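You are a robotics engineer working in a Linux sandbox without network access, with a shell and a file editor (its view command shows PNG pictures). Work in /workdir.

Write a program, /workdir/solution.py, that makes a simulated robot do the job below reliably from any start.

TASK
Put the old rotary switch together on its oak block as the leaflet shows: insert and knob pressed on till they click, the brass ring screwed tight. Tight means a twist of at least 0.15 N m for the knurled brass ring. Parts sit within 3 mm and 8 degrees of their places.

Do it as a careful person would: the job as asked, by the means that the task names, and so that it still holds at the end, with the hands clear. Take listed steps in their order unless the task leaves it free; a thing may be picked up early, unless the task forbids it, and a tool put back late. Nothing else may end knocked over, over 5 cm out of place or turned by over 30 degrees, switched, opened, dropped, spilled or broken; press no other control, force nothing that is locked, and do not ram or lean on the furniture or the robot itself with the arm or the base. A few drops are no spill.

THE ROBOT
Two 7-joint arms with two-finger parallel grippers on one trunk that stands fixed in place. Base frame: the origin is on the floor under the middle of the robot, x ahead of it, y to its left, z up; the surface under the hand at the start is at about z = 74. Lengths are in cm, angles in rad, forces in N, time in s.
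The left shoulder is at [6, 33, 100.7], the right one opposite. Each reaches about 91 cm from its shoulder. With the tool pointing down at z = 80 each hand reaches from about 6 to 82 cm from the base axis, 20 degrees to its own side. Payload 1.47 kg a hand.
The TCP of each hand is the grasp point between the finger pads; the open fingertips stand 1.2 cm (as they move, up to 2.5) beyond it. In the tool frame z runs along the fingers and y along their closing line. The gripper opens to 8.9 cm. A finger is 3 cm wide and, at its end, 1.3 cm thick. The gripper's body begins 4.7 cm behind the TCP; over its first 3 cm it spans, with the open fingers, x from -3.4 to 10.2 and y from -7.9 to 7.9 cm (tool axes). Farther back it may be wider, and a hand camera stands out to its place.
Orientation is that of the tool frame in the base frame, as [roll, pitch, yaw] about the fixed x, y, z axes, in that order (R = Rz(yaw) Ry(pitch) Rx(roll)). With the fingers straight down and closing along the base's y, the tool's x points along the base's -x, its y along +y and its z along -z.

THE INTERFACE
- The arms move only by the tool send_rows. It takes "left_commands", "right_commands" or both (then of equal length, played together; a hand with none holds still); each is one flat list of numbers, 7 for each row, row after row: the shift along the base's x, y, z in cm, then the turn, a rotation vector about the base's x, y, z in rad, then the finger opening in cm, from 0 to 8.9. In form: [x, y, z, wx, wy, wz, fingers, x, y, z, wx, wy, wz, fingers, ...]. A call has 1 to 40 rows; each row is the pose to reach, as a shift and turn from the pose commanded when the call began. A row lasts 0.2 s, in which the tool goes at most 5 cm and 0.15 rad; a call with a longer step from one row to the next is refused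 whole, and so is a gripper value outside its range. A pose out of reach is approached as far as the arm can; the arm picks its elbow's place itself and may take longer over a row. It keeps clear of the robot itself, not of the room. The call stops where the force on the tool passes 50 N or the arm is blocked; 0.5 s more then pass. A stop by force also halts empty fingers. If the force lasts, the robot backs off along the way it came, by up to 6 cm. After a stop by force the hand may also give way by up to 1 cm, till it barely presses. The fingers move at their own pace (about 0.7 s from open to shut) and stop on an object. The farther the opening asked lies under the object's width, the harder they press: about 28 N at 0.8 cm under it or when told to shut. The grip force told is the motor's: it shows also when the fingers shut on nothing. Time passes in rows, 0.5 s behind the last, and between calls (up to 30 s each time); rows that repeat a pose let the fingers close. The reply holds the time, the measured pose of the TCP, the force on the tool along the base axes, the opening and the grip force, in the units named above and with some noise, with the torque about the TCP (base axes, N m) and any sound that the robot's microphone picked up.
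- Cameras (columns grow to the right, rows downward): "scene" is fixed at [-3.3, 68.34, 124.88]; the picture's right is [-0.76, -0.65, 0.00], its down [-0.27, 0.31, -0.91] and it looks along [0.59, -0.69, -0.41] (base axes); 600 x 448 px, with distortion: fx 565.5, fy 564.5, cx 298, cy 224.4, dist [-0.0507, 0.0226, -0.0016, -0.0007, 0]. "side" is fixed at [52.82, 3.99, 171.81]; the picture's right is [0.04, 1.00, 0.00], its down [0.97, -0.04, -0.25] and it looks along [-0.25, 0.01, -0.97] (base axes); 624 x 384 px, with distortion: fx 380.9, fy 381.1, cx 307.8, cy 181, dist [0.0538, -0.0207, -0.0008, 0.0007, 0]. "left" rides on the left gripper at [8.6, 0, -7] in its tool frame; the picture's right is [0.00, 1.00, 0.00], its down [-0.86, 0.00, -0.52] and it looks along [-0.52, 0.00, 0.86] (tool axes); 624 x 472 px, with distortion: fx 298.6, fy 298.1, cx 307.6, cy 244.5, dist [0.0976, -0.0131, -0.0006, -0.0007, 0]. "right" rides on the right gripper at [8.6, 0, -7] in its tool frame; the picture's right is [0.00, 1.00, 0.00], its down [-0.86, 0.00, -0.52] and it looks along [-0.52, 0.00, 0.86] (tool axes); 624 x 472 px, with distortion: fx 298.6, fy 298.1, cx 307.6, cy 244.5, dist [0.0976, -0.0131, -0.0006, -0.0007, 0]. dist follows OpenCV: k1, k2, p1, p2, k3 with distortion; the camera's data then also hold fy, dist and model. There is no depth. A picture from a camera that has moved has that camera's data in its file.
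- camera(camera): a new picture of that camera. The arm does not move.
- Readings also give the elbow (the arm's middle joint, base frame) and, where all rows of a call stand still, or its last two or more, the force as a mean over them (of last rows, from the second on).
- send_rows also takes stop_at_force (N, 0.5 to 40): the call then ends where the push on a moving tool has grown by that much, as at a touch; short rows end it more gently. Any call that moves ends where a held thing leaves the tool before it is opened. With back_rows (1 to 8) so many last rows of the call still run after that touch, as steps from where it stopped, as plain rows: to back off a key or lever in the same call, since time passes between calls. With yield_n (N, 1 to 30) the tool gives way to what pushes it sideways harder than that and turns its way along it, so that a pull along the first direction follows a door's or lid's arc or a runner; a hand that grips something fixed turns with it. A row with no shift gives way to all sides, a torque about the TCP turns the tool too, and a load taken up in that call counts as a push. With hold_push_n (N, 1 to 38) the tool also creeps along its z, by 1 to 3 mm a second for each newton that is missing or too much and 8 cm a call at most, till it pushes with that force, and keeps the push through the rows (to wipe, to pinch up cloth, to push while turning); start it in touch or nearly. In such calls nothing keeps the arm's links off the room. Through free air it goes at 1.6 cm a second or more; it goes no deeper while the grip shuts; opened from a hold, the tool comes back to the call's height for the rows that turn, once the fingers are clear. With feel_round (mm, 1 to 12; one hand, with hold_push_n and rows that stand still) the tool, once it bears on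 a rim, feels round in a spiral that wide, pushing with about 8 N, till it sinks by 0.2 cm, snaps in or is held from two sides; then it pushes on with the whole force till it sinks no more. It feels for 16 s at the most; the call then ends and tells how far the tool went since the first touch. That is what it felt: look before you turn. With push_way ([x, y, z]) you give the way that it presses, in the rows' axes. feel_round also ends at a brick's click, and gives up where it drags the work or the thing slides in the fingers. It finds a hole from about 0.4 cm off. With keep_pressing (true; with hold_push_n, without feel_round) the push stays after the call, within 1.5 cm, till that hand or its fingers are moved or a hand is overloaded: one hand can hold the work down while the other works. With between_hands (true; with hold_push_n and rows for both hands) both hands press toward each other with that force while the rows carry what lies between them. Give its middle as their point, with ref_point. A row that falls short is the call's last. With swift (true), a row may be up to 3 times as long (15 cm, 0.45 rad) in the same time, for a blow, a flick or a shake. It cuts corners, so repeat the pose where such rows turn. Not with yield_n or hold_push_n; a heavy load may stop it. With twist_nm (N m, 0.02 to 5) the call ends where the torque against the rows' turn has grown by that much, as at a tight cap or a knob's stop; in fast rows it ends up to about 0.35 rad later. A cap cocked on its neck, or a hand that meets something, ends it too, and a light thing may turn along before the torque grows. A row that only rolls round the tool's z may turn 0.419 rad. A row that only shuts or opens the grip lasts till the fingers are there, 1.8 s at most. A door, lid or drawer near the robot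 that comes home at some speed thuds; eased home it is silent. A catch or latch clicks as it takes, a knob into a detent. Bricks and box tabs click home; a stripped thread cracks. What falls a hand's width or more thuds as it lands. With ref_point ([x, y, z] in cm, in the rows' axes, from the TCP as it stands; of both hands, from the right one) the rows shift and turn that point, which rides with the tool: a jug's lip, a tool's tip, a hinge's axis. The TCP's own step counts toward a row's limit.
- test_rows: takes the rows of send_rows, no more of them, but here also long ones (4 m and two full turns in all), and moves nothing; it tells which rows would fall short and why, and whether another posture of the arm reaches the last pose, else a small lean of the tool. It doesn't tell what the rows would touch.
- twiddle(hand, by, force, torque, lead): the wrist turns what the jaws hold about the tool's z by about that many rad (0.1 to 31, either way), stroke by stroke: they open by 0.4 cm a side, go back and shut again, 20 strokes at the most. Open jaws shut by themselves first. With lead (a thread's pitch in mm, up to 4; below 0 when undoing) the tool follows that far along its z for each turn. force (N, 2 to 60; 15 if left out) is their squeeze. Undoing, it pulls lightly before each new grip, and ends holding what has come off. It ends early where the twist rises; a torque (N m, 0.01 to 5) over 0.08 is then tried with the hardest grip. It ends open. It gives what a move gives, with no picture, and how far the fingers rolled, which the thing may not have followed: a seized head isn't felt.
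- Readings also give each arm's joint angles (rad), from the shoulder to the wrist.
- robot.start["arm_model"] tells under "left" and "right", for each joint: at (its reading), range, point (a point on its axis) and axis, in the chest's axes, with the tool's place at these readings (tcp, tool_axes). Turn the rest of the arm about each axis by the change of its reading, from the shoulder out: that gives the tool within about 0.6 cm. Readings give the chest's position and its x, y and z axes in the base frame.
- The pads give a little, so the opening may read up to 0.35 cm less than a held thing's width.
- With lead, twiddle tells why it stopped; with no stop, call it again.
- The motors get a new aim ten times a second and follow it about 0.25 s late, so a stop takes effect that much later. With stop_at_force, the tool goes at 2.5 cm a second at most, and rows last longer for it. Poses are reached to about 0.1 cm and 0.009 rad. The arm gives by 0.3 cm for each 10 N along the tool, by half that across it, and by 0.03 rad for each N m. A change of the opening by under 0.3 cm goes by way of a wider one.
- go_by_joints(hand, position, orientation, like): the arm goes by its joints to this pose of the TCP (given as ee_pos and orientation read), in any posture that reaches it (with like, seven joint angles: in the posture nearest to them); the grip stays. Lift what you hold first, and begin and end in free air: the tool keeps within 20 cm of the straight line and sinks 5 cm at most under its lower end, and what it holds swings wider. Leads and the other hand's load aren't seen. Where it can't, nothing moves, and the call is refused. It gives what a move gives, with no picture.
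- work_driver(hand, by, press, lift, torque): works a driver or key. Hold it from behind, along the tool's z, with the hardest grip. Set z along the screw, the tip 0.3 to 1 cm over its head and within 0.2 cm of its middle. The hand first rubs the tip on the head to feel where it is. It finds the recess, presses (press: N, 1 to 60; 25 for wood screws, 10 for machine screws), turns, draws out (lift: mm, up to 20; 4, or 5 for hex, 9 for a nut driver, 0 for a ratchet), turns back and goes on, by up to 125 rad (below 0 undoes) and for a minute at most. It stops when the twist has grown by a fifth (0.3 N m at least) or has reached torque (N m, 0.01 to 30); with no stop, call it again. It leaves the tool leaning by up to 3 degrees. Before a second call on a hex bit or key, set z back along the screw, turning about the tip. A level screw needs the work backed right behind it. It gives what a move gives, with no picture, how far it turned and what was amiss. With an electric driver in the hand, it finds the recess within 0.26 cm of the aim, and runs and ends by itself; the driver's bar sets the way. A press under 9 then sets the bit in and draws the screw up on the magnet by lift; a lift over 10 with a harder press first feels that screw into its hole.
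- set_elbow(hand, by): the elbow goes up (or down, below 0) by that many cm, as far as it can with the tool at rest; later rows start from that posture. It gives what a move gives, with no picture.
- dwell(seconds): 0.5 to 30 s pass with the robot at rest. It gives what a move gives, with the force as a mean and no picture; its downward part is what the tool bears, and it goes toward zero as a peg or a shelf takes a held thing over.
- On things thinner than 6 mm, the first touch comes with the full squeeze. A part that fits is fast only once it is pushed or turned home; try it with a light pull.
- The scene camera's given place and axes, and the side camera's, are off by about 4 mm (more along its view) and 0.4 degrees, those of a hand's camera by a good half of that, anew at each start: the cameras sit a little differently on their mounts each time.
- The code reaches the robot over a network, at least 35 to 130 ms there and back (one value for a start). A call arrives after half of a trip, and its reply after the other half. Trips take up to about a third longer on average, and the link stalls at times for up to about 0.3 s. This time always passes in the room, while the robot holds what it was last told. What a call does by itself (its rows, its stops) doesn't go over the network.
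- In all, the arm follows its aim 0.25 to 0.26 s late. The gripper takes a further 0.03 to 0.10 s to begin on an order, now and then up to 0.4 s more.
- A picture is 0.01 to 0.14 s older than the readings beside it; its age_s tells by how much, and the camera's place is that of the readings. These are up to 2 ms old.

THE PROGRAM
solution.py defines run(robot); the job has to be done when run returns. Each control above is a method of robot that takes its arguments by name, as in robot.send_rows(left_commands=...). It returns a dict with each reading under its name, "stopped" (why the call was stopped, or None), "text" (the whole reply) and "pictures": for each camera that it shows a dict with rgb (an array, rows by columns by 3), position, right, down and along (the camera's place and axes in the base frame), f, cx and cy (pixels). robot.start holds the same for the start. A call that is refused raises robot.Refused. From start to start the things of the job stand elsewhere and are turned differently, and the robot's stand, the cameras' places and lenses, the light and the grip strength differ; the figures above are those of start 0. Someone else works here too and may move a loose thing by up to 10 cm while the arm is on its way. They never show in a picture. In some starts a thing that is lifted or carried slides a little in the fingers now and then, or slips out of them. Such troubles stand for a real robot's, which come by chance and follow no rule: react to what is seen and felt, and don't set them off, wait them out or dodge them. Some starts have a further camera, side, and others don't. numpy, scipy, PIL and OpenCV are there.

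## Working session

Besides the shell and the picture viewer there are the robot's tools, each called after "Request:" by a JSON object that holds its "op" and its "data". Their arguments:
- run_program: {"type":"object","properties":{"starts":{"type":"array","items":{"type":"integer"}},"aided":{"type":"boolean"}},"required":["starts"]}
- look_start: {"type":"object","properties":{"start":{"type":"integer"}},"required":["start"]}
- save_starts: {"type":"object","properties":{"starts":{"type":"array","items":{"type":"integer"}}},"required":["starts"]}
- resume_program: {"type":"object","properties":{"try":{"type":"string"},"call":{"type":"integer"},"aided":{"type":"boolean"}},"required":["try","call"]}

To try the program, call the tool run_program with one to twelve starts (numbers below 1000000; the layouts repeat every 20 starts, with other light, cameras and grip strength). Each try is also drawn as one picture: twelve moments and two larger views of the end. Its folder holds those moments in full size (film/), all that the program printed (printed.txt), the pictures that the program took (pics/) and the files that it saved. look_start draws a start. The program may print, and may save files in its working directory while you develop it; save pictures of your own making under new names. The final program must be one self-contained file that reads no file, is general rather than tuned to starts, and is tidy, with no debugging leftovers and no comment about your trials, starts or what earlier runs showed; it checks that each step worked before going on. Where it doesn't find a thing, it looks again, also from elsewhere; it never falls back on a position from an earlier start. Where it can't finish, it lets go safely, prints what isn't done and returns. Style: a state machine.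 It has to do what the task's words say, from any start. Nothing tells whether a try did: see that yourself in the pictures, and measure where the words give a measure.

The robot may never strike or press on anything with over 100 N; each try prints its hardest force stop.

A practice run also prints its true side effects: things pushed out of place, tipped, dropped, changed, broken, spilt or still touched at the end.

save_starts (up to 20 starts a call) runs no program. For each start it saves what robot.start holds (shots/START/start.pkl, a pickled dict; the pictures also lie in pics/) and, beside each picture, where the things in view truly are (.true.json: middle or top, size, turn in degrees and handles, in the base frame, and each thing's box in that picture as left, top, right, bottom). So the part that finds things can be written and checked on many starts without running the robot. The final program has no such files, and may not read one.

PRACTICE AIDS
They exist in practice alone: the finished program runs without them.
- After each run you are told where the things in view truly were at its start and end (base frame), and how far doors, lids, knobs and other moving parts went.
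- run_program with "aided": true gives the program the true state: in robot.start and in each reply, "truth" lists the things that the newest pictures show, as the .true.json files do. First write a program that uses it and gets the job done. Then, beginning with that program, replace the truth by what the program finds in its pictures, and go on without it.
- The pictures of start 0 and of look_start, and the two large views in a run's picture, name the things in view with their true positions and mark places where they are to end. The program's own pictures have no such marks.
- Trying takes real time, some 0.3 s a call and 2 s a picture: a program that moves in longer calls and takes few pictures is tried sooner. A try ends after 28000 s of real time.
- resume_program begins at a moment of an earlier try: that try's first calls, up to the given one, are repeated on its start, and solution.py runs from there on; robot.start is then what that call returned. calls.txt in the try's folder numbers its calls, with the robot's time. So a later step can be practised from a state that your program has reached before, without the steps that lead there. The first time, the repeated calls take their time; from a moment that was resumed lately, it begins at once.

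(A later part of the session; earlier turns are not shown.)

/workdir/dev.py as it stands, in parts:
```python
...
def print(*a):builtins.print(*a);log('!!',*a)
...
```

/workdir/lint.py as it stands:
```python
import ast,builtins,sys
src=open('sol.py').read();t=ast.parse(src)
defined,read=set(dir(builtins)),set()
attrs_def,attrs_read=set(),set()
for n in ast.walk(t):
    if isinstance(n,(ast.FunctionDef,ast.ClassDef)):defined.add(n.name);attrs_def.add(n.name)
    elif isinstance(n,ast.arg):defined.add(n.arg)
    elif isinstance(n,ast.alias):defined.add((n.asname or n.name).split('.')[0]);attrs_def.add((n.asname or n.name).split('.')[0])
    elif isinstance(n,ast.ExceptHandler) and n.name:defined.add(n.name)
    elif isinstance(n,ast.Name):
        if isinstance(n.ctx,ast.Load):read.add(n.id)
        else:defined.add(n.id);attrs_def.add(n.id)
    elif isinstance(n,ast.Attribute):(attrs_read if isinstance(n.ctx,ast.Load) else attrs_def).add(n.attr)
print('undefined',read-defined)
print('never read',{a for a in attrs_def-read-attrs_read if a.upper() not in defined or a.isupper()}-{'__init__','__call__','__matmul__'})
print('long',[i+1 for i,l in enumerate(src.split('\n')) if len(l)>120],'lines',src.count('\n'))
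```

Request:
{"op": "run_program", "data": {"starts": [552,553,554,555,556,557,558,559,560,561,562,563]}}

```text
start 552: the program ran to its end; ended at 403 s after 246 calls; force stops 0; side effects: none; picture: runs/079_start552/film.png
truly, at the start (base frame, cm): oak switch block middle [41.3, -16.4, 75.5], turned 61.0 degrees; round switch cover middle [48.2, -33.2, 75.3], turned 60.0 degrees; porcelain switch insert middle [55.4, -13.4, 76.4], turned 7.0 degrees; knurled brass ring middle [58.0, -4.2, 74.4], turned -102.0 degrees; cream wing knob middle [52.2, -5.6, 75.2], turned 131.0 degrees; switch leaflet middle [75.0, -6.9, 87.3], turned -92.0 degrees
truly, at the end (base frame, cm): oak switch block middle [41.4, -16.0, 75.5], turned 56.0 degrees; round switch cover middle [39.0, -19.6, 77.4], turned -141.0 degrees; porcelain switch insert middle [39.0, -19.6, 78.5], turned -124.0 degrees; knurled brass ring middle [39.0, -19.6, 79.2], turned -60.0 degrees; cream wing knob middle [39.0, -19.6, 81.0], turned -124.0 degrees; two-hole fuse cover middle [45.0, 46.0, 75.8], turned -8.0 degrees
The switch is put together.

start 553: the program ran to its end; ended at 691 s after 435 calls; force stops 0; side effects: none; picture: runs/079_start553/film.png
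truly, at the start (base frame, cm): oak switch block middle [42.9, 10.8, 75.5], turned 121.0 degrees; round switch cover middle [34.2, -13.9, 75.3], turned -86.0 degrees; porcelain switch insert middle [56.1, 10.8, 76.4], turned -43.0 degrees; knurled brass ring middle [30.4, 11.0, 74.4], turned -23.0 degrees; cream wing knob middle [53.0, -13.3, 75.2], turned -33.0 degrees; switch leaflet middle [75.9, 9.1, 87.3], turned -76.0 degrees
truly, at the end (base frame, cm): oak switch block middle [43.3, 11.1, 75.5], turned 111.0 degrees; round switch cover middle [44.9, 7.1, 77.4], turned -150.0 degrees; porcelain switch insert middle [44.8, 7.1, 78.5], turned -69.0 degrees; knurled brass ring middle [44.8, 7.1, 79.2], turned 138.0 degrees; cream wing knob middle [44.8, 7.1, 81.0], turned 111.0 degrees; two-hole fuse cover middle [40.0, 56.0, 75.8], turned -8.0 degrees
ring: the ring has left the fingers
ring: the ring slides over its thread, so it is upside down
ring: stopped in row 16 (left hand): the held thing left the tool; the commanded pose is now the measured one
The switch is put together.

start 554: the program ran to its end; ended at 381 s after 232 calls; force stops 0; side effects: none; picture: runs/079_start554/film.png
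truly, at the start (base frame, cm): oak switch block middle [34.7, -40.1, 75.5], turned 1.0 degrees; round switch cover middle [27.9, -28.7, 75.3], turned 146.0 degrees; porcelain switch insert middle [32.1, 10.1, 76.4], turned 77.0 degrees; knurled brass ring middle [37.3, -10.4, 74.4], turned 154.0 degrees; cream wing knob middle [40.1, -19.0, 75.2], turned 10.0 degrees; switch leaflet middle [63.5, -16.6, 87.3], turned -75.0 degrees
truly, at the end (base frame, cm): oak switch block middle [34.7, -40.7, 75.5], turned -7.0 degrees; round switch cover middle [30.5, -40.2, 77.4], turned -177.0 degrees; porcelain switch insert middle [30.4, -40.2, 78.5], turned -7.0 degrees; knurled brass ring middle [30.4, -40.2, 79.2], turned 46.0 degrees; cream wing knob middle [30.4, -40.2, 81.0], turned -7.0 degrees; two-hole fuse cover middle [35.0, 41.0, 75.8], turned -8.0 degrees; slate fuse board middle [39.0, 62.0, 77.1], turned -92.0 degrees
The switch is put together.

start 555: the program ran to its end; ended at 445 s after 269 calls; force stops 0; side effects: none; picture: runs/079_start555/film.png
truly, at the start (base frame, cm): oak switch block middle [43.4, 20.3, 75.5], turned -145.0 degrees; round switch cover middle [50.5, 0.1, 75.3], turned -108.0 degrees; porcelain switch insert middle [28.7, -0.9, 76.4], turned 119.0 degrees; knurled brass ring middle [26.1, 15.3, 74.4], turned -115.0 degrees; cream wing knob middle [35.4, -12.1, 75.2], turned -101.0 degrees; switch leaflet middle [70.0, 2.9, 87.3], turned -90.0 degrees; two-hole fuse cover middle [35.0, 56.0, 75.8], turned -8.0 degrees; porcelain fuse cap middle [49.0, 59.0, 75.6], turned 90.0 degrees
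truly, at the end (base frame, cm): oak switch block middle [43.2, 20.7, 75.5], turned -150.0 degrees; round switch cover middle [46.9, 22.9, 77.4], turned -170.0 degrees; porcelain switch insert middle [46.9, 22.8, 78.5], turned -149.0 degrees; knurled brass ring middle [46.9, 22.8, 79.2], turned -146.0 degrees; cream wing knob middle [46.9, 22.8, 81.0], turned 30.0 degrees; two-hole fuse cover middle [35.0, 56.0, 75.8], turned -8.0 degrees; porcelain fuse cap middle [49.0, 59.0, 75.6], turned 90.0 degrees
The switch is put together.

start 556: the program ran to its end; ended at 525 s after 346 calls; force stops 0; side effects: none; picture: runs/079_start556/film.png
truly, at the start (base frame, cm): oak switch block middle [33.1, 1.2, 75.5], turned -99.0 degrees; round switch cover middle [38.1, -18.9, 75.3], turned -172.0 degrees; porcelain switch insert middle [47.3, 8.0, 76.4], turned 35.0 degrees; knurled brass ring middle [32.2, 13.0, 74.4], turned 149.0 degrees; cream wing knob middle [42.1, -11.0, 75.2], turned 124.0 degrees; switch leaflet middle [69.9, -1.0, 87.3], turned -83.0 degrees
truly, at the end (base frame, cm): oak switch block middle [33.9, 0.9, 75.5], turned -106.0 degrees; round switch cover middle [35.1, 5.0, 77.4], turned 129.0 degrees; porcelain switch insert middle [35.1, 5.0, 78.5], turned 73.0 degrees; knurled brass ring middle [35.1, 5.0, 79.2], turned 60.0 degrees; cream wing knob middle [35.1, 5.0, 81.0], turned -105.0 degrees; two-hole fuse cover middle [35.0, 46.0, 75.8], turned -8.0 degrees
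ring: the fingers did not close on the ring
The switch is put together.

start 557: the program ran to its end; ended at 419 s after 263 calls; force stops 0; side effects: none; picture: runs/079_start557/film.png
truly, at the start (base frame, cm): oak switch block middle [54.5, -13.3, 75.5], turned -26.0 degrees; round switch cover middle [39.6, -32.5, 75.3], turned -102.0 degrees; porcelain switch insert middle [53.0, 3.7, 76.4], turned -1.0 degrees; knurled brass ring middle [39.1, 6.5, 74.4], turned 97.0 degrees; cream wing knob middle [39.1, -8.2, 75.2], turned 145.0 degrees
truly, at the end (base frame, cm): oak switch block middle [55.1, -13.7, 75.5], turned -25.0 degrees; round switch cover middle [51.2, -11.9, 77.4], turned -113.0 degrees; porcelain switch insert middle [51.3, -11.9, 78.5], turned -26.0 degrees; knurled brass ring middle [51.3, -11.9, 79.2], turned -128.0 degrees; cream wing knob middle [51.3, -11.9, 81.0], turned 154.0 degrees; porcelain fuse cap middle [59.0, 49.0, 75.6], turned 90.0 degrees
The switch is put together.

start 558: the program ran to its end; ended at 477 s after 279 calls; force stops 0; side effects: none; picture: runs/079_start558/film.png
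truly, at the start (base frame, cm): oak switch block middle [43.5, -15.7, 75.5], turned 73.0 degrees; round switch cover middle [31.7, -15.2, 75.3], turned 77.0 degrees; porcelain switch insert middle [37.5, 23.5, 76.4], turned 135.0 degrees; knurled brass ring middle [35.0, 7.9, 74.4], turned 155.0 degrees; cream wing knob middle [47.5, 8.3, 75.2], turned 3.0 degrees; switch leaflet middle [69.5, -2.7, 87.3], turned -94.0 degrees
truly, at the end (base frame, cm): oak switch block middle [43.3, -16.6, 75.5], turned 72.0 degrees; round switch cover middle [41.9, -20.7, 77.4], turned 134.0 degrees; porcelain switch insert middle [41.9, -20.7, 78.5], turned 72.0 degrees; knurled brass ring middle [41.9, -20.7, 79.2], turned -114.0 degrees; cream wing knob middle [41.9, -20.7, 81.0], turned -108.0 degrees; two-hole fuse cover middle [35.0, 56.0, 75.8], turned -8.0 degrees
The switch is put together.

start 559: the program ran to its end; ended at 451 s after 281 calls; force stops 0; side effects: none; picture: runs/079_start559/film.png
truly, at the start (base frame, cm): oak switch block middle [43.6, -5.2, 75.5], turned -84.0 degrees; round switch cover middle [53.0, -3.5, 75.3], turned 0.0 degrees; porcelain switch insert middle [42.1, 11.8, 76.4], turned -132.0 degrees; knurled brass ring middle [56.2, -13.0, 74.4], turned 71.0 degrees; cream wing knob middle [32.3, -14.5, 75.2], turned 156.0 degrees; switch leaflet middle [73.2, -10.6, 87.3], turned -90.0 degrees
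truly, at the end (base frame, cm): oak switch block middle [44.8, -5.8, 75.5], turned -84.0 degrees; round switch cover middle [44.5, -1.5, 77.4], turned 99.0 degrees; porcelain switch insert middle [44.4, -1.5, 78.5], turned 95.0 degrees; knurled brass ring middle [44.4, -1.5, 79.2], turned 30.0 degrees; cream wing knob middle [44.4, -1.5, 81.0], turned -85.0 degrees; two-hole fuse cover middle [40.0, 46.0, 75.8], turned -8.0 degrees; porcelain fuse cap middle [54.0, 49.0, 75.6], turned 90.0 degrees; slate fuse board middle [44.0, 67.0, 77.1], turned -92.0 degrees
The switch is put together.

start 560: the program ran to its end; ended at 459 s after 276 calls; force stops 0; side effects: none; picture: runs/079_start560/film.png
truly, at the start (base frame, cm): oak switch block middle [35.3, 6.5, 75.5], turned -89.0 degrees; round switch cover middle [47.0, -7.0, 75.3], turned -103.0 degrees; porcelain switch insert middle [27.0, 9.2, 76.4], turned 18.0 degrees; knurled brass ring middle [42.3, 6.8, 74.4], turned -22.0 degrees; cream wing knob middle [46.7, -18.6, 75.2], turned 126.0 degrees; switch leaflet middle [70.2, 11.7, 87.3], turned -81.0 degrees
truly, at the end (base frame, cm): oak switch block middle [35.1, 6.5, 75.5], turned -96.0 degrees; round switch cover middle [35.6, 10.7, 77.4], turned -165.0 degrees; porcelain switch insert middle [35.6, 10.7, 78.5], turned -96.0 degrees; knurled brass ring middle [35.6, 10.7, 79.2], turned 47.0 degrees; cream wing knob middle [35.6, 10.7, 81.0], turned -96.0 degrees; two-hole fuse cover middle [35.0, 56.0, 75.8], turned -8.0 degrees; porcelain fuse cap middle [49.0, 59.0, 75.6], turned 90.0 degrees
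knob: stopped (right hand): the held thing left the tool; the commanded pose is now the measured one
The switch is put together.

start 561: the program ran to its end; ended at 380 s after 234 calls; force stops 0; side effects: none; picture: runs/079_start561/film.png
truly, at the start (base frame, cm): oak switch block middle [42.5, -4.0, 75.5], turned -29.0 degrees; round switch cover middle [41.9, -17.8, 75.3], turned -92.0 degrees; porcelain switch insert middle [38.7, 8.3, 76.4], turned -94.0 degrees; knurled brass ring middle [30.0, -0.1, 74.4], turned 71.0 degrees; cream wing knob middle [30.9, -14.9, 75.2], turned 178.0 degrees; switch leaflet middle [68.9, 8.2, 87.3], turned -94.0 degrees
truly, at the end (base frame, cm): oak switch block middle [42.6, -4.0, 75.5], turned -38.0 degrees; round switch cover middle [39.2, -1.4, 77.4], turned -20.0 degrees; porcelain switch insert middle [39.2, -1.4, 78.5], turned -38.0 degrees; knurled brass ring middle [39.2, -1.4, 79.2], turned -132.0 degrees; cream wing knob middle [39.2, -1.4, 81.0], turned 144.0 degrees; two-hole fuse cover middle [35.0, 56.0, 75.8], turned -8.0 degrees; porcelain fuse cap middle [49.0, 59.0, 75.6], turned 90.0 degrees
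The switch is put together.

start 562: the program ran to its end; ended at 468 s after 297 calls; force stops 0; side effects: none; picture: runs/079_start562/film.png
truly, at the start (base frame, cm): oak switch block middle [51.5, 5.6, 75.5], turned 68.0 degrees; round switch cover middle [45.4, -19.7, 75.3], turned 96.0 degrees; porcelain switch insert middle [39.6, -7.5, 76.4], turned 20.0 degrees; knurled brass ring middle [50.5, 21.0, 74.4], turned -42.0 degrees; cream wing knob middle [37.7, 2.4, 75.2], turned -109.0 degrees; two-hole fuse cover middle [45.0, 46.0, 75.8], turned -8.0 degrees; switch leaflet middle [77.4, -6.1, 87.3], turned -80.0 degrees; porcelain fuse cap middle [59.0, 49.0, 75.6], turned 90.0 degrees
truly, at the end (base frame, cm): oak switch block middle [51.8, 4.8, 75.5], turned 57.0 degrees; round switch cover middle [49.4, 1.2, 77.4], turned 163.0 degrees; porcelain switch insert middle [49.4, 1.2, 78.5], turned 57.0 degrees; knurled brass ring middle [49.4, 1.2, 79.2], turned -33.0 degrees; cream wing knob middle [49.4, 1.2, 81.0], turned -124.0 degrees; two-hole fuse cover middle [45.0, 46.0, 75.8], turned -8.0 degrees
ring: stopped (left hand): the held thing left the tool; the commanded pose is now the measured one
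ring: stopped (left hand): the held thing left the tool; the commanded pose is now the measured one
The switch is put together.

start 563: the program ran to its end; ended at 514 s after 314 calls; force stops 0; side effects: none; picture: runs/079_start563/film.png
truly, at the start (base frame, cm): oak switch block middle [51.4, -7.1, 75.5], turned -14.0 degrees; round switch cover middle [56.9, 6.7, 75.3], turned 157.0 degrees; porcelain switch insert middle [58.6, 24.4, 76.4], turned 143.0 degrees; knurled brass ring middle [31.3, 29.7, 74.4], turned -167.0 degrees; cream wing knob middle [37.6, -15.4, 75.2], turned -56.0 degrees; switch leaflet middle [75.5, 7.5, 87.3], turned -88.0 degrees
truly, at the end (base frame, cm): oak switch block middle [50.9, -7.9, 75.5], turned -14.0 degrees; round switch cover middle [46.7, -6.8, 77.4], turned 40.0 degrees; porcelain switch insert middle [46.8, -6.8, 78.5], turned -13.0 degrees; knurled brass ring middle [46.8, -6.8, 79.2], turned -19.0 degrees; cream wing knob middle [46.8, -6.8, 81.0], turned 166.0 degrees; two-hole fuse cover middle [40.0, 56.0, 75.8], turned -8.0 degrees
cover: the cover did not go on
The switch is put together.
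```

View /workdir/runs/079_start553/film.png

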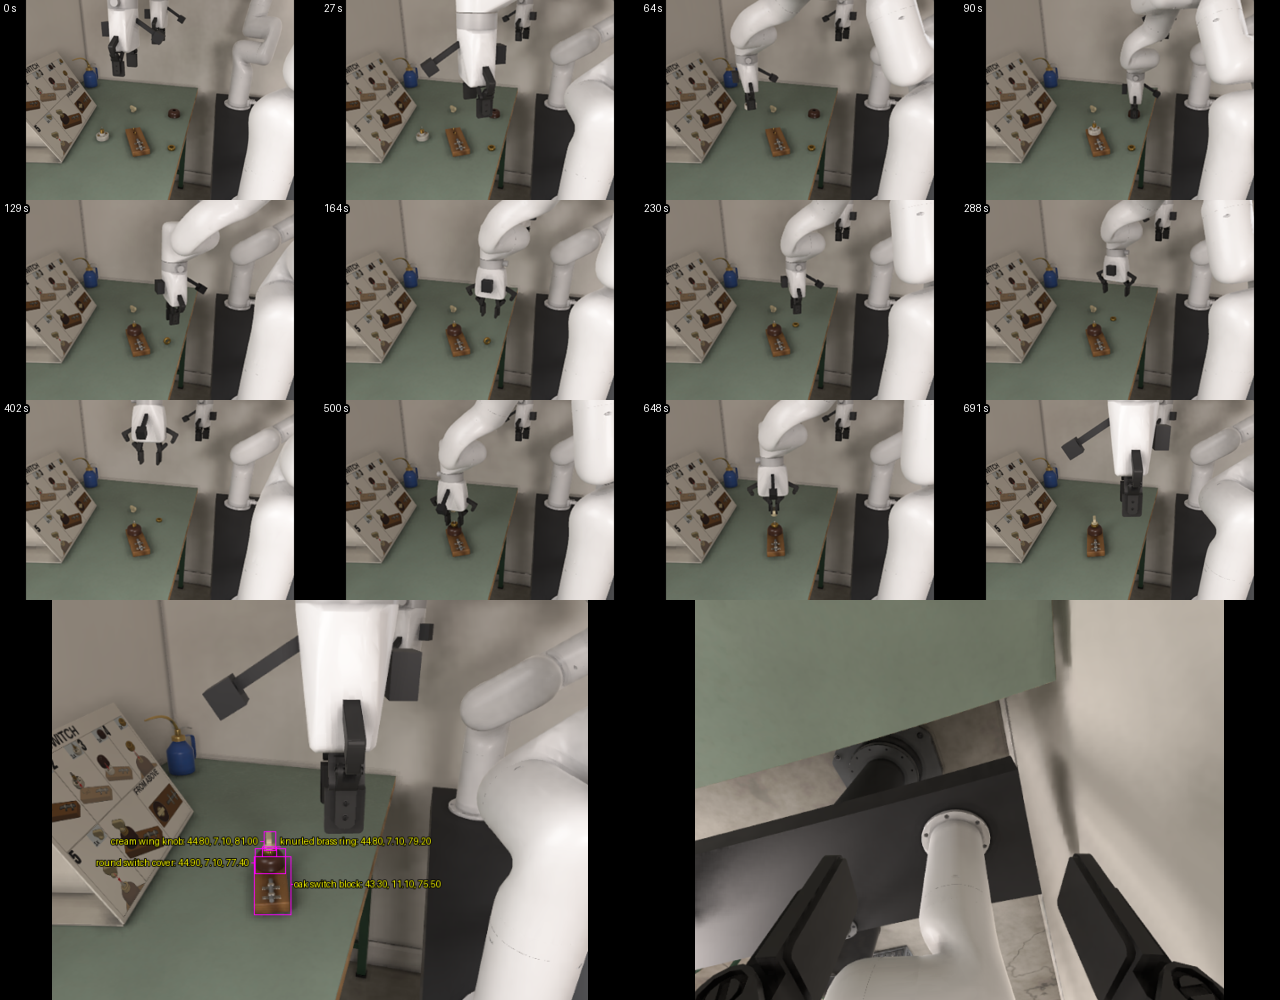

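```bash
cd /workdir; python - <<'E'
import cv2,glob,numpy as np
fs=sorted(f for f in glob.glob('runs/079_start563/pics/*.png') if 'left' in f or 'right' in f);print(len(fs))
ims=[]
for f in fs[14:38]:
    im=cv2.resize(cv2.imread(f)[170:472,110:510],None,fx=.66,fy=.66,interpolation=cv2.INTER_AREA);cv2.putText(im,f.split('/')[-1][:-4],(2,12),0,.45,(0,255,255),1);ims.append(im)
cv2.imwrite('tmp/g.png',np.vstack([np.hstack(ims[i:i+6]) for i in range(0,24,6)]))
E
```

```text
65
```

View /workdir/tmp/g.png

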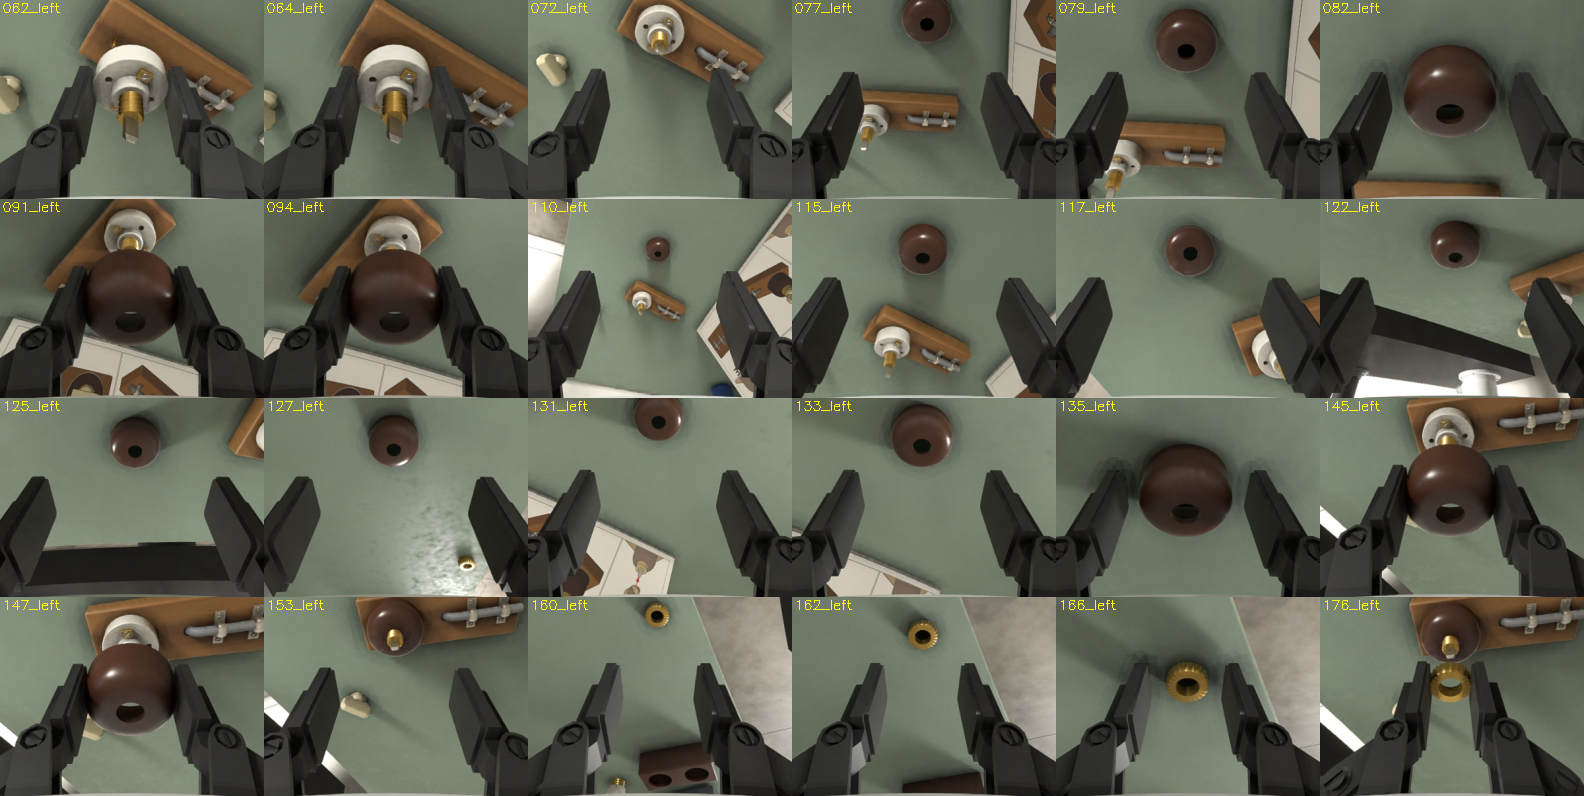

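Request:
{"op": "run_program", "data": {"starts": [564,565,566,567,568,569,570,571,572,573,574,575]}}

```text
start 564: the program ran to its end; ended at 417 s after 263 calls; force stops 0; side effects: none; picture: runs/080_start564/film.png
truly, at the start (base frame, cm): oak switch block middle [53.2, -14.9, 75.5], turned -80.0 degrees; round switch cover middle [42.0, -36.2, 75.3], turned -94.0 degrees; porcelain switch insert middle [36.2, -7.8, 76.4], turned -18.0 degrees; knurled brass ring middle [36.3, 6.7, 74.4], turned 171.0 degrees; cream wing knob middle [41.4, -16.6, 75.2], turned 142.0 degrees; switch leaflet middle [72.8, -8.0, 87.3], turned -100.0 degrees
truly, at the end (base frame, cm): oak switch block middle [52.7, -14.7, 75.5], turned -86.0 degrees; round switch cover middle [52.4, -10.4, 77.4], turned -2.0 degrees; porcelain switch insert middle [52.4, -10.4, 78.5], turned -86.0 degrees; knurled brass ring middle [52.4, -10.4, 79.2], turned 84.0 degrees; cream wing knob middle [52.4, -10.4, 81.0], turned -86.0 degrees; two-hole fuse cover middle [40.0, 41.0, 75.8], turned -8.0 degrees; porcelain fuse cap middle [54.0, 44.0, 75.6], turned 90.0 degrees; slate fuse board middle [44.0, 62.0, 77.1], turned -92.0 degrees
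The switch is put together.

start 565: the program ran to its end; ended at 413 s after 244 calls; force stops 0; side effects: none; picture: runs/080_start565/film.png
truly, at the start (base frame, cm): oak switch block middle [31.6, -6.4, 75.5], turned -83.0 degrees; round switch cover middle [33.4, -22.8, 75.3], turned -30.0 degrees; porcelain switch insert middle [40.5, -0.9, 76.4], turned 131.0 degrees; knurled brass ring middle [49.9, -24.6, 74.4], turned -104.0 degrees; cream wing knob middle [39.9, -10.0, 75.2], turned -92.0 degrees; switch leaflet middle [64.1, 1.0, 87.3], turned -93.0 degrees; oil can middle [85.0, -46.9, 83.3], turned -100.0 degrees
truly, at the end (base frame, cm): oak switch block middle [30.9, -6.2, 75.5], turned -91.0 degrees; round switch cover middle [31.0, -1.9, 77.4], turned 58.0 degrees; porcelain switch insert middle [31.0, -1.9, 78.5], turned 89.0 degrees; knurled brass ring middle [31.0, -1.9, 79.2], turned -137.0 degrees; cream wing knob middle [31.0, -1.9, 81.0], turned -90.0 degrees; two-hole fuse cover middle [35.0, 46.0, 75.8], turned -8.0 degrees; porcelain fuse cap middle [49.0, 49.0, 75.6], turned 90.0 degrees; slate fuse board middle [39.0, 67.0, 77.1], turned -92.0 degrees
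The switch is put together.

start 566: the program ran to its end; ended at 522 s after 330 calls; force stops 0; side effects: none; picture: runs/080_start566/film.png
truly, at the start (base frame, cm): oak switch block middle [40.6, -6.4, 75.5], turned 101.0 degrees; round switch cover middle [44.7, -26.3, 75.3], turned -176.0 degrees; porcelain switch insert middle [52.1, 5.0, 76.4], turned 90.0 degrees; knurled brass ring middle [51.7, -17.2, 74.4], turned 51.0 degrees; cream wing knob middle [53.0, -24.1, 75.2], turned -178.0 degrees; switch leaflet middle [69.2, -21.2, 87.3], turned -83.0 degrees; two-hole fuse cover middle [40.0, 41.0, 75.8], turned -8.0 degrees
truly, at the end (base frame, cm): oak switch block middle [41.0, -6.7, 75.5], turned 101.0 degrees; round switch cover middle [41.8, -10.9, 77.4], turned 131.0 degrees; porcelain switch insert middle [41.8, -10.9, 78.5], turned 101.0 degrees; knurled brass ring middle [41.8, -10.9, 79.2], turned 22.0 degrees; cream wing knob middle [41.8, -10.9, 81.0], turned -80.0 degrees; two-hole fuse cover middle [40.0, 41.0, 75.8], turned -8.0 degrees
The switch is put together.

start 567: the program ran to its end; ended at 406 s after 245 calls; force stops 0; side effects: none; picture: runs/080_start567/film.png
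truly, at the start (base frame, cm): oak switch block middle [47.7, -9.1, 75.5], turned 65.0 degrees; round switch cover middle [46.6, -24.7, 75.3], turned -19.0 degrees; porcelain switch insert middle [41.4, 6.0, 76.4], turned -90.0 degrees; knurled brass ring middle [52.1, 4.0, 74.4], turned 2.0 degrees; cream wing knob middle [31.3, -1.5, 75.2], turned -6.0 degrees; switch leaflet middle [73.2, 5.9, 87.3], turned -94.0 degrees
truly, at the end (base frame, cm): oak switch block middle [48.4, -9.1, 75.5], turned 58.0 degrees; round switch cover middle [46.1, -12.8, 77.4], turned -106.0 degrees; porcelain switch insert middle [46.1, -12.8, 78.5], turned -123.0 degrees; knurled brass ring middle [46.1, -12.8, 79.2], turned -50.0 degrees; cream wing knob middle [46.1, -12.8, 81.0], turned 58.0 degrees; two-hole fuse cover middle [40.0, 46.0, 75.8], turned -8.0 degrees; porcelain fuse cap middle [54.0, 49.0, 75.6], turned 90.0 degrees; slate fuse board middle [44.0, 67.0, 77.1], turned -92.0 degrees
The switch is put together.

start 568: the program ran to its end; ended at 441 s after 280 calls; force stops 0; side effects: none; picture: runs/080_start568/film.png
truly, at the start (base frame, cm): oak switch block middle [38.9, -19.6, 75.5], turned 52.0 degrees; round switch cover middle [46.6, 1.2, 75.3], turned 136.0 degrees; porcelain switch insert middle [38.3, 13.8, 76.4], turned -161.0 degrees; knurled brass ring middle [57.4, 21.6, 74.4], turned -32.0 degrees; cream wing knob middle [38.7, 0.2, 75.2], turned -114.0 degrees; switch leaflet middle [72.6, 8.3, 87.3], turned -87.0 degrees
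truly, at the end (base frame, cm): oak switch block middle [39.0, -19.7, 75.5], turned 49.0 degrees; round switch cover middle [36.2, -23.0, 77.4], turned 166.0 degrees; porcelain switch insert middle [36.2, -23.0, 78.5], turned 49.0 degrees; knurled brass ring middle [36.2, -23.0, 79.2], turned -90.0 degrees; cream wing knob middle [36.2, -23.0, 81.0], turned -131.0 degrees; two-hole fuse cover middle [40.0, 61.0, 75.8], turned -8.0 degrees
The switch is put together.

start 569: the program ran to its end; ended at 636 s after 391 calls; force stops 0; side effects: none; picture: runs/080_start569/film.png
truly, at the start (base frame, cm): oak switch block middle [53.3, 4.1, 75.5], turned -139.0 degrees; round switch cover middle [39.1, -5.8, 75.3], turned -75.0 degrees; porcelain switch insert middle [37.2, 3.8, 76.4], turned 124.0 degrees; knurled brass ring middle [31.4, -11.6, 74.4], turned -177.0 degrees; cream wing knob middle [30.7, -0.3, 75.2], turned 97.0 degrees; switch leaflet middle [74.5, -8.2, 87.3], turned -95.0 degrees
truly, at the end (base frame, cm): oak switch block middle [52.7, 4.4, 75.5], turned -145.0 degrees; round switch cover middle [56.2, 6.8, 77.4], turned -142.0 degrees; porcelain switch insert middle [56.3, 6.8, 78.5], turned 35.0 degrees; knurled brass ring middle [56.3, 6.8, 79.2], turned 177.0 degrees; cream wing knob middle [56.3, 6.8, 81.0], turned -146.0 degrees; two-hole fuse cover middle [40.0, 51.0, 75.8], turned -8.0 degrees; porcelain fuse cap middle [54.0, 54.0, 75.6], turned 90.0 degrees
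knob: stopped in row 5 (left hand): the held thing left the tool; the commanded pose is now the measured one
knob: stopped (left hand): the held thing left the tool; the commanded pose is now the measured one
knob: stopped (left hand): the held thing left the tool; the commanded pose is now the measured one
The switch is put together.

start 570: the program ran to its end; ended at 380 s after 241 calls; force stops 0; side effects: none; picture: runs/080_start570/film.png
truly, at the start (base frame, cm): oak switch block middle [35.2, -3.7, 75.5], turned 163.0 degrees; round switch cover middle [28.5, -18.2, 75.3], turned 52.0 degrees; porcelain switch insert middle [52.9, 12.6, 76.4], turned 77.0 degrees; knurled brass ring middle [44.8, -18.7, 74.4], turned 39.0 degrees; cream wing knob middle [52.2, -18.3, 75.2], turned 146.0 degrees; switch leaflet middle [71.0, -4.8, 87.3], turned -86.0 degrees
truly, at the end (base frame, cm): oak switch block middle [35.7, -3.2, 75.5], turned 149.0 degrees; round switch cover middle [39.4, -5.4, 77.4], turned 110.0 degrees; porcelain switch insert middle [39.4, -5.4, 78.5], turned -30.0 degrees; knurled brass ring middle [39.4, -5.4, 79.2], turned -10.0 degrees; cream wing knob middle [39.4, -5.4, 81.0], turned 148.0 degrees; two-hole fuse cover middle [40.0, 51.0, 75.8], turned -8.0 degrees
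The switch is put together.

start 571: the program ran to its end; ended at 449 s after 279 calls; force stops 0; side effects: none; picture: runs/080_start571/film.png
truly, at the start (base frame, cm): oak switch block middle [39.4, -37.7, 75.5], turned -130.0 degrees; round switch cover middle [53.1, -19.1, 75.3], turned -27.0 degrees; porcelain switch insert middle [41.6, -15.6, 76.4], turned -44.0 degrees; knurled brass ring middle [47.9, -7.2, 74.4], turned 8.0 degrees; cream wing knob middle [66.2, -32.2, 75.2], turned 37.0 degrees; switch leaflet middle [73.1, -3.0, 87.3], turned -98.0 degrees
truly, at the end (base frame, cm): oak switch block middle [39.3, -37.5, 75.5], turned -137.0 degrees; round switch cover middle [42.5, -34.7, 77.4], turned 85.0 degrees; porcelain switch insert middle [42.5, -34.6, 78.5], turned 43.0 degrees; knurled brass ring middle [42.5, -34.6, 79.2], turned 133.0 degrees; cream wing knob middle [42.5, -34.6, 81.0], turned 43.0 degrees; two-hole fuse cover middle [40.0, 41.0, 75.8], turned -8.0 degrees; porcelain fuse cap middle [54.0, 44.0, 75.6], turned 90.0 degrees; slate fuse board middle [44.0, 62.0, 77.1], turned -92.0 degrees
cover: the fingers did not close on the cover
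The switch is put together.

start 572: the program ran to its end; ended at 512 s after 347 calls; force stops 0; side effects: none; picture: runs/080_start572/film.png
truly, at the start (base frame, cm): oak switch block middle [41.3, -16.4, 75.5], turned 61.0 degrees; round switch cover middle [48.2, -33.2, 75.3], turned 60.0 degrees; porcelain switch insert middle [55.4, -13.4, 76.4], turned 7.0 degrees; knurled brass ring middle [58.0, -4.2, 74.4], turned -102.0 degrees; cream wing knob middle [52.2, -5.6, 75.2], turned 131.0 degrees
truly, at the end (base frame, cm): oak switch block middle [42.2, -16.4, 75.5], turned 55.0 degrees; round switch cover middle [39.7, -19.9, 77.4], turned -13.0 degrees; porcelain switch insert middle [39.7, -19.9, 78.5], turned 55.0 degrees; knurled brass ring middle [39.7, -19.9, 79.2], turned -84.0 degrees; cream wing knob middle [39.7, -19.9, 81.0], turned -125.0 degrees; two-hole fuse cover middle [45.0, 46.0, 75.8], turned -8.0 degrees; porcelain fuse cap middle [59.0, 49.0, 75.6], turned 90.0 degrees
The switch is put together.

start 573: the program ran to its end; ended at 440 s after 282 calls; force stops 0; side effects: none; picture: runs/080_start573/film.png
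truly, at the start (base frame, cm): oak switch block middle [42.9, 10.8, 75.5], turned 121.0 degrees; round switch cover middle [34.2, -13.9, 75.3], turned -86.0 degrees; porcelain switch insert middle [56.1, 10.8, 76.4], turned -43.0 degrees; knurled brass ring middle [30.4, 11.0, 74.4], turned -23.0 degrees; cream wing knob middle [53.0, -13.3, 75.2], turned -33.0 degrees; switch leaflet middle [75.9, 9.1, 87.3], turned -76.0 degrees; two-hole fuse cover middle [40.0, 56.0, 75.8], turned -8.0 degrees
truly, at the end (base frame, cm): oak switch block middle [43.7, 10.9, 75.5], turned 114.0 degrees; round switch cover middle [45.4, 6.9, 77.4], turned 49.0 degrees; porcelain switch insert middle [45.4, 7.0, 78.5], turned -66.0 degrees; knurled brass ring middle [45.4, 7.0, 79.2], turned 61.0 degrees; cream wing knob middle [45.4, 7.0, 81.0], turned 114.0 degrees; two-hole fuse cover middle [40.0, 56.0, 75.8], turned -8.0 degrees; porcelain fuse cap middle [54.0, 59.0, 75.6], turned 90.0 degrees
insert: the insert has left the fingers
The switch is put together.

start 574: the program ran to its end; ended at 441 s after 264 calls; force stops 0; side effects: none; picture: runs/080_start574/film.png
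truly, at the start (base frame, cm): oak switch block middle [34.7, -40.1, 75.5], turned 1.0 degrees; round switch cover middle [27.9, -28.7, 75.3], turned 146.0 degrees; porcelain switch insert middle [32.1, 10.1, 76.4], turned 77.0 degrees; knurled brass ring middle [37.3, -10.5, 74.4], turned 154.0 degrees; cream wing knob middle [40.1, -19.1, 75.2], turned 10.0 degrees; switch leaflet middle [63.5, -16.6, 87.3], turned -75.0 degrees
truly, at the end (base frame, cm): oak switch block middle [34.6, -40.6, 75.5], turned -6.0 degrees; round switch cover middle [30.4, -40.2, 77.4], turned 30.0 degrees; porcelain switch insert middle [30.3, -40.1, 78.5], turned -6.0 degrees; knurled brass ring middle [30.3, -40.1, 79.2], turned -164.0 degrees; cream wing knob middle [30.3, -40.1, 81.0], turned -7.0 degrees; two-hole fuse cover middle [35.0, 41.0, 75.8], turned -8.0 degrees; porcelain fuse cap middle [49.0, 44.0, 75.6], turned 90.0 degrees
cover: out of reach
The switch is put together.

start 575: the program ran to its end; ended at 602 s after 391 calls; force stops 0; side effects: none; picture: runs/080_start575/film.png
truly, at the start (base frame, cm): oak switch block middle [43.4, 20.3, 75.5], turned -145.0 degrees; round switch cover middle [50.5, 0.1, 75.3], turned -108.0 degrees; porcelain switch insert middle [28.7, -0.9, 76.4], turned 119.0 degrees; knurled brass ring middle [26.1, 15.3, 74.4], turned -115.0 degrees; cream wing knob middle [35.4, -12.1, 75.2], turned -101.0 degrees; switch leaflet middle [70.0, 2.9, 87.3], turned -90.0 degrees; two-hole fuse cover middle [35.0, 56.0, 75.8], turned -8.0 degrees
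truly, at the end (base frame, cm): oak switch block middle [43.4, 20.3, 75.5], turned -154.0 degrees; round switch cover middle [47.2, 22.3, 77.4], turned -170.0 degrees; porcelain switch insert middle [47.2, 22.2, 78.5], turned -154.0 degrees; knurled brass ring middle [47.2, 22.2, 79.2], turned -117.0 degrees; cream wing knob middle [47.2, 22.2, 81.0], turned -154.0 degrees; two-hole fuse cover middle [35.0, 56.0, 75.8], turned -8.0 degrees
insert: stopped in row 5 (left hand): the held thing left the tool; the commanded pose is now the measured one
insert: stopped in row 5 (left hand): the held thing left the tool; the commanded pose is now the measured one
knob: stopped (left hand): the held thing left the tool; the commanded pose is now the measured one
knob: stopped (left hand): the held thing left the tool; the commanded pose is now the measured one
The switch is put together.
```

View /workdir/runs/080_start575/film.png

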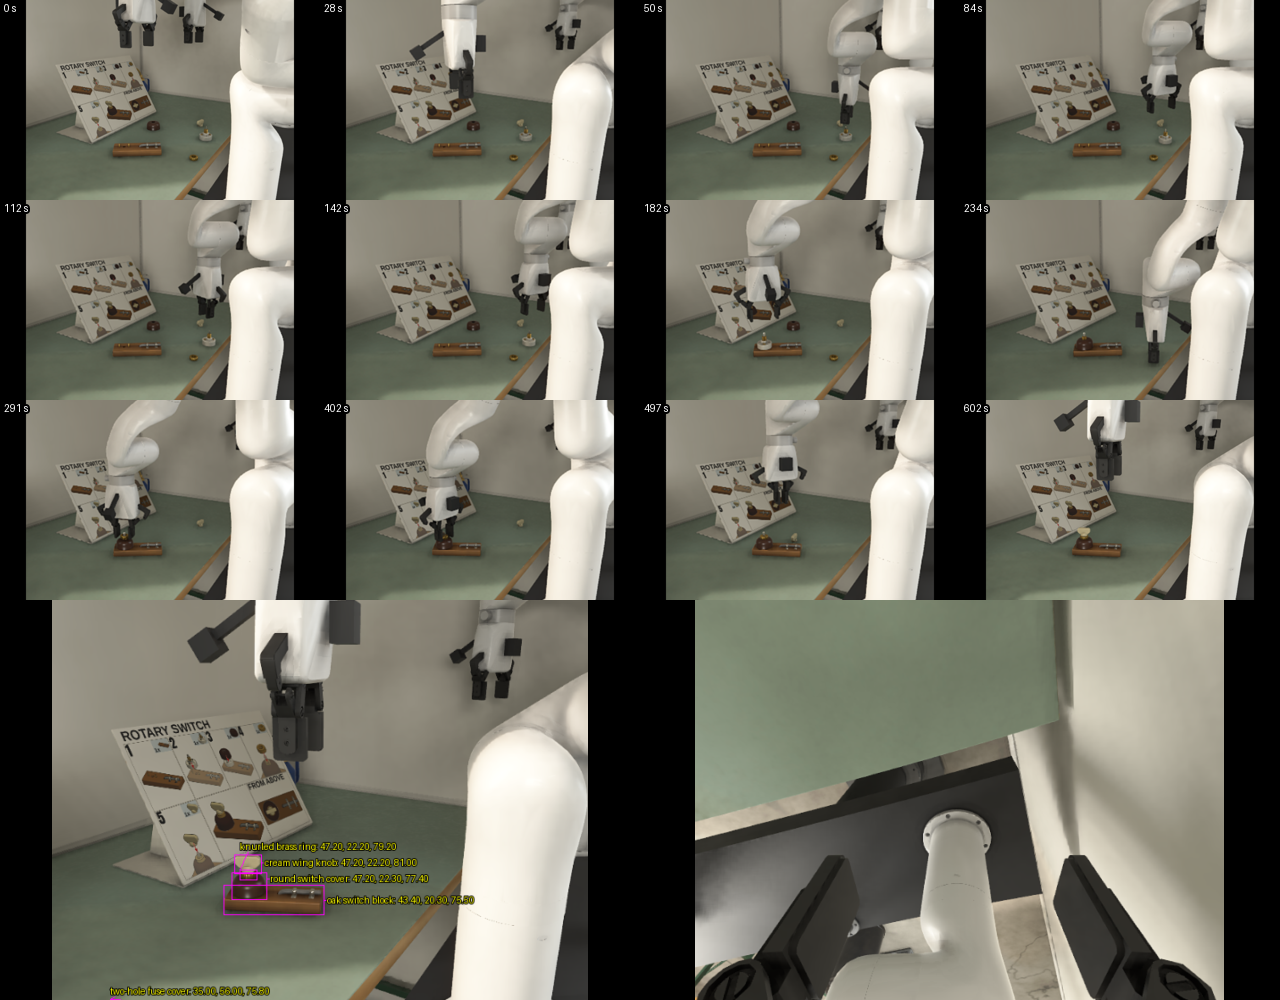

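```bash
cd /workdir; cmp solution.py runs/080_start575/solution.py && cmp solution.py runs/079_start552/solution.py && echo "validated file in place"; python lint.py; grep -n -i -E "trial|debug|todo|earlier run|start [0-9]" solution.py; grep -c "left the" runs/079_*/printed.txt runs/080_*/printed.txt | grep -v ':0'; tail -qn1 runs/079_*/printed.txt runs/080_*/printed.txt | sort | uniq -c; find runs -name 'v*.pkl' -delete; find runs -type d -name pics -prune -exec rm -rf {} +
```

```text
validated file in place
undefined set()
never read {'CHECK'}
long [] lines 1622
runs/079_start553/printed.txt:2
runs/079_start560/printed.txt:1
runs/079_start562/printed.txt:2
runs/080_start569/printed.txt:3
runs/080_start573/printed.txt:1
runs/080_start575/printed.txt:4
     24 The switch is put together.
```

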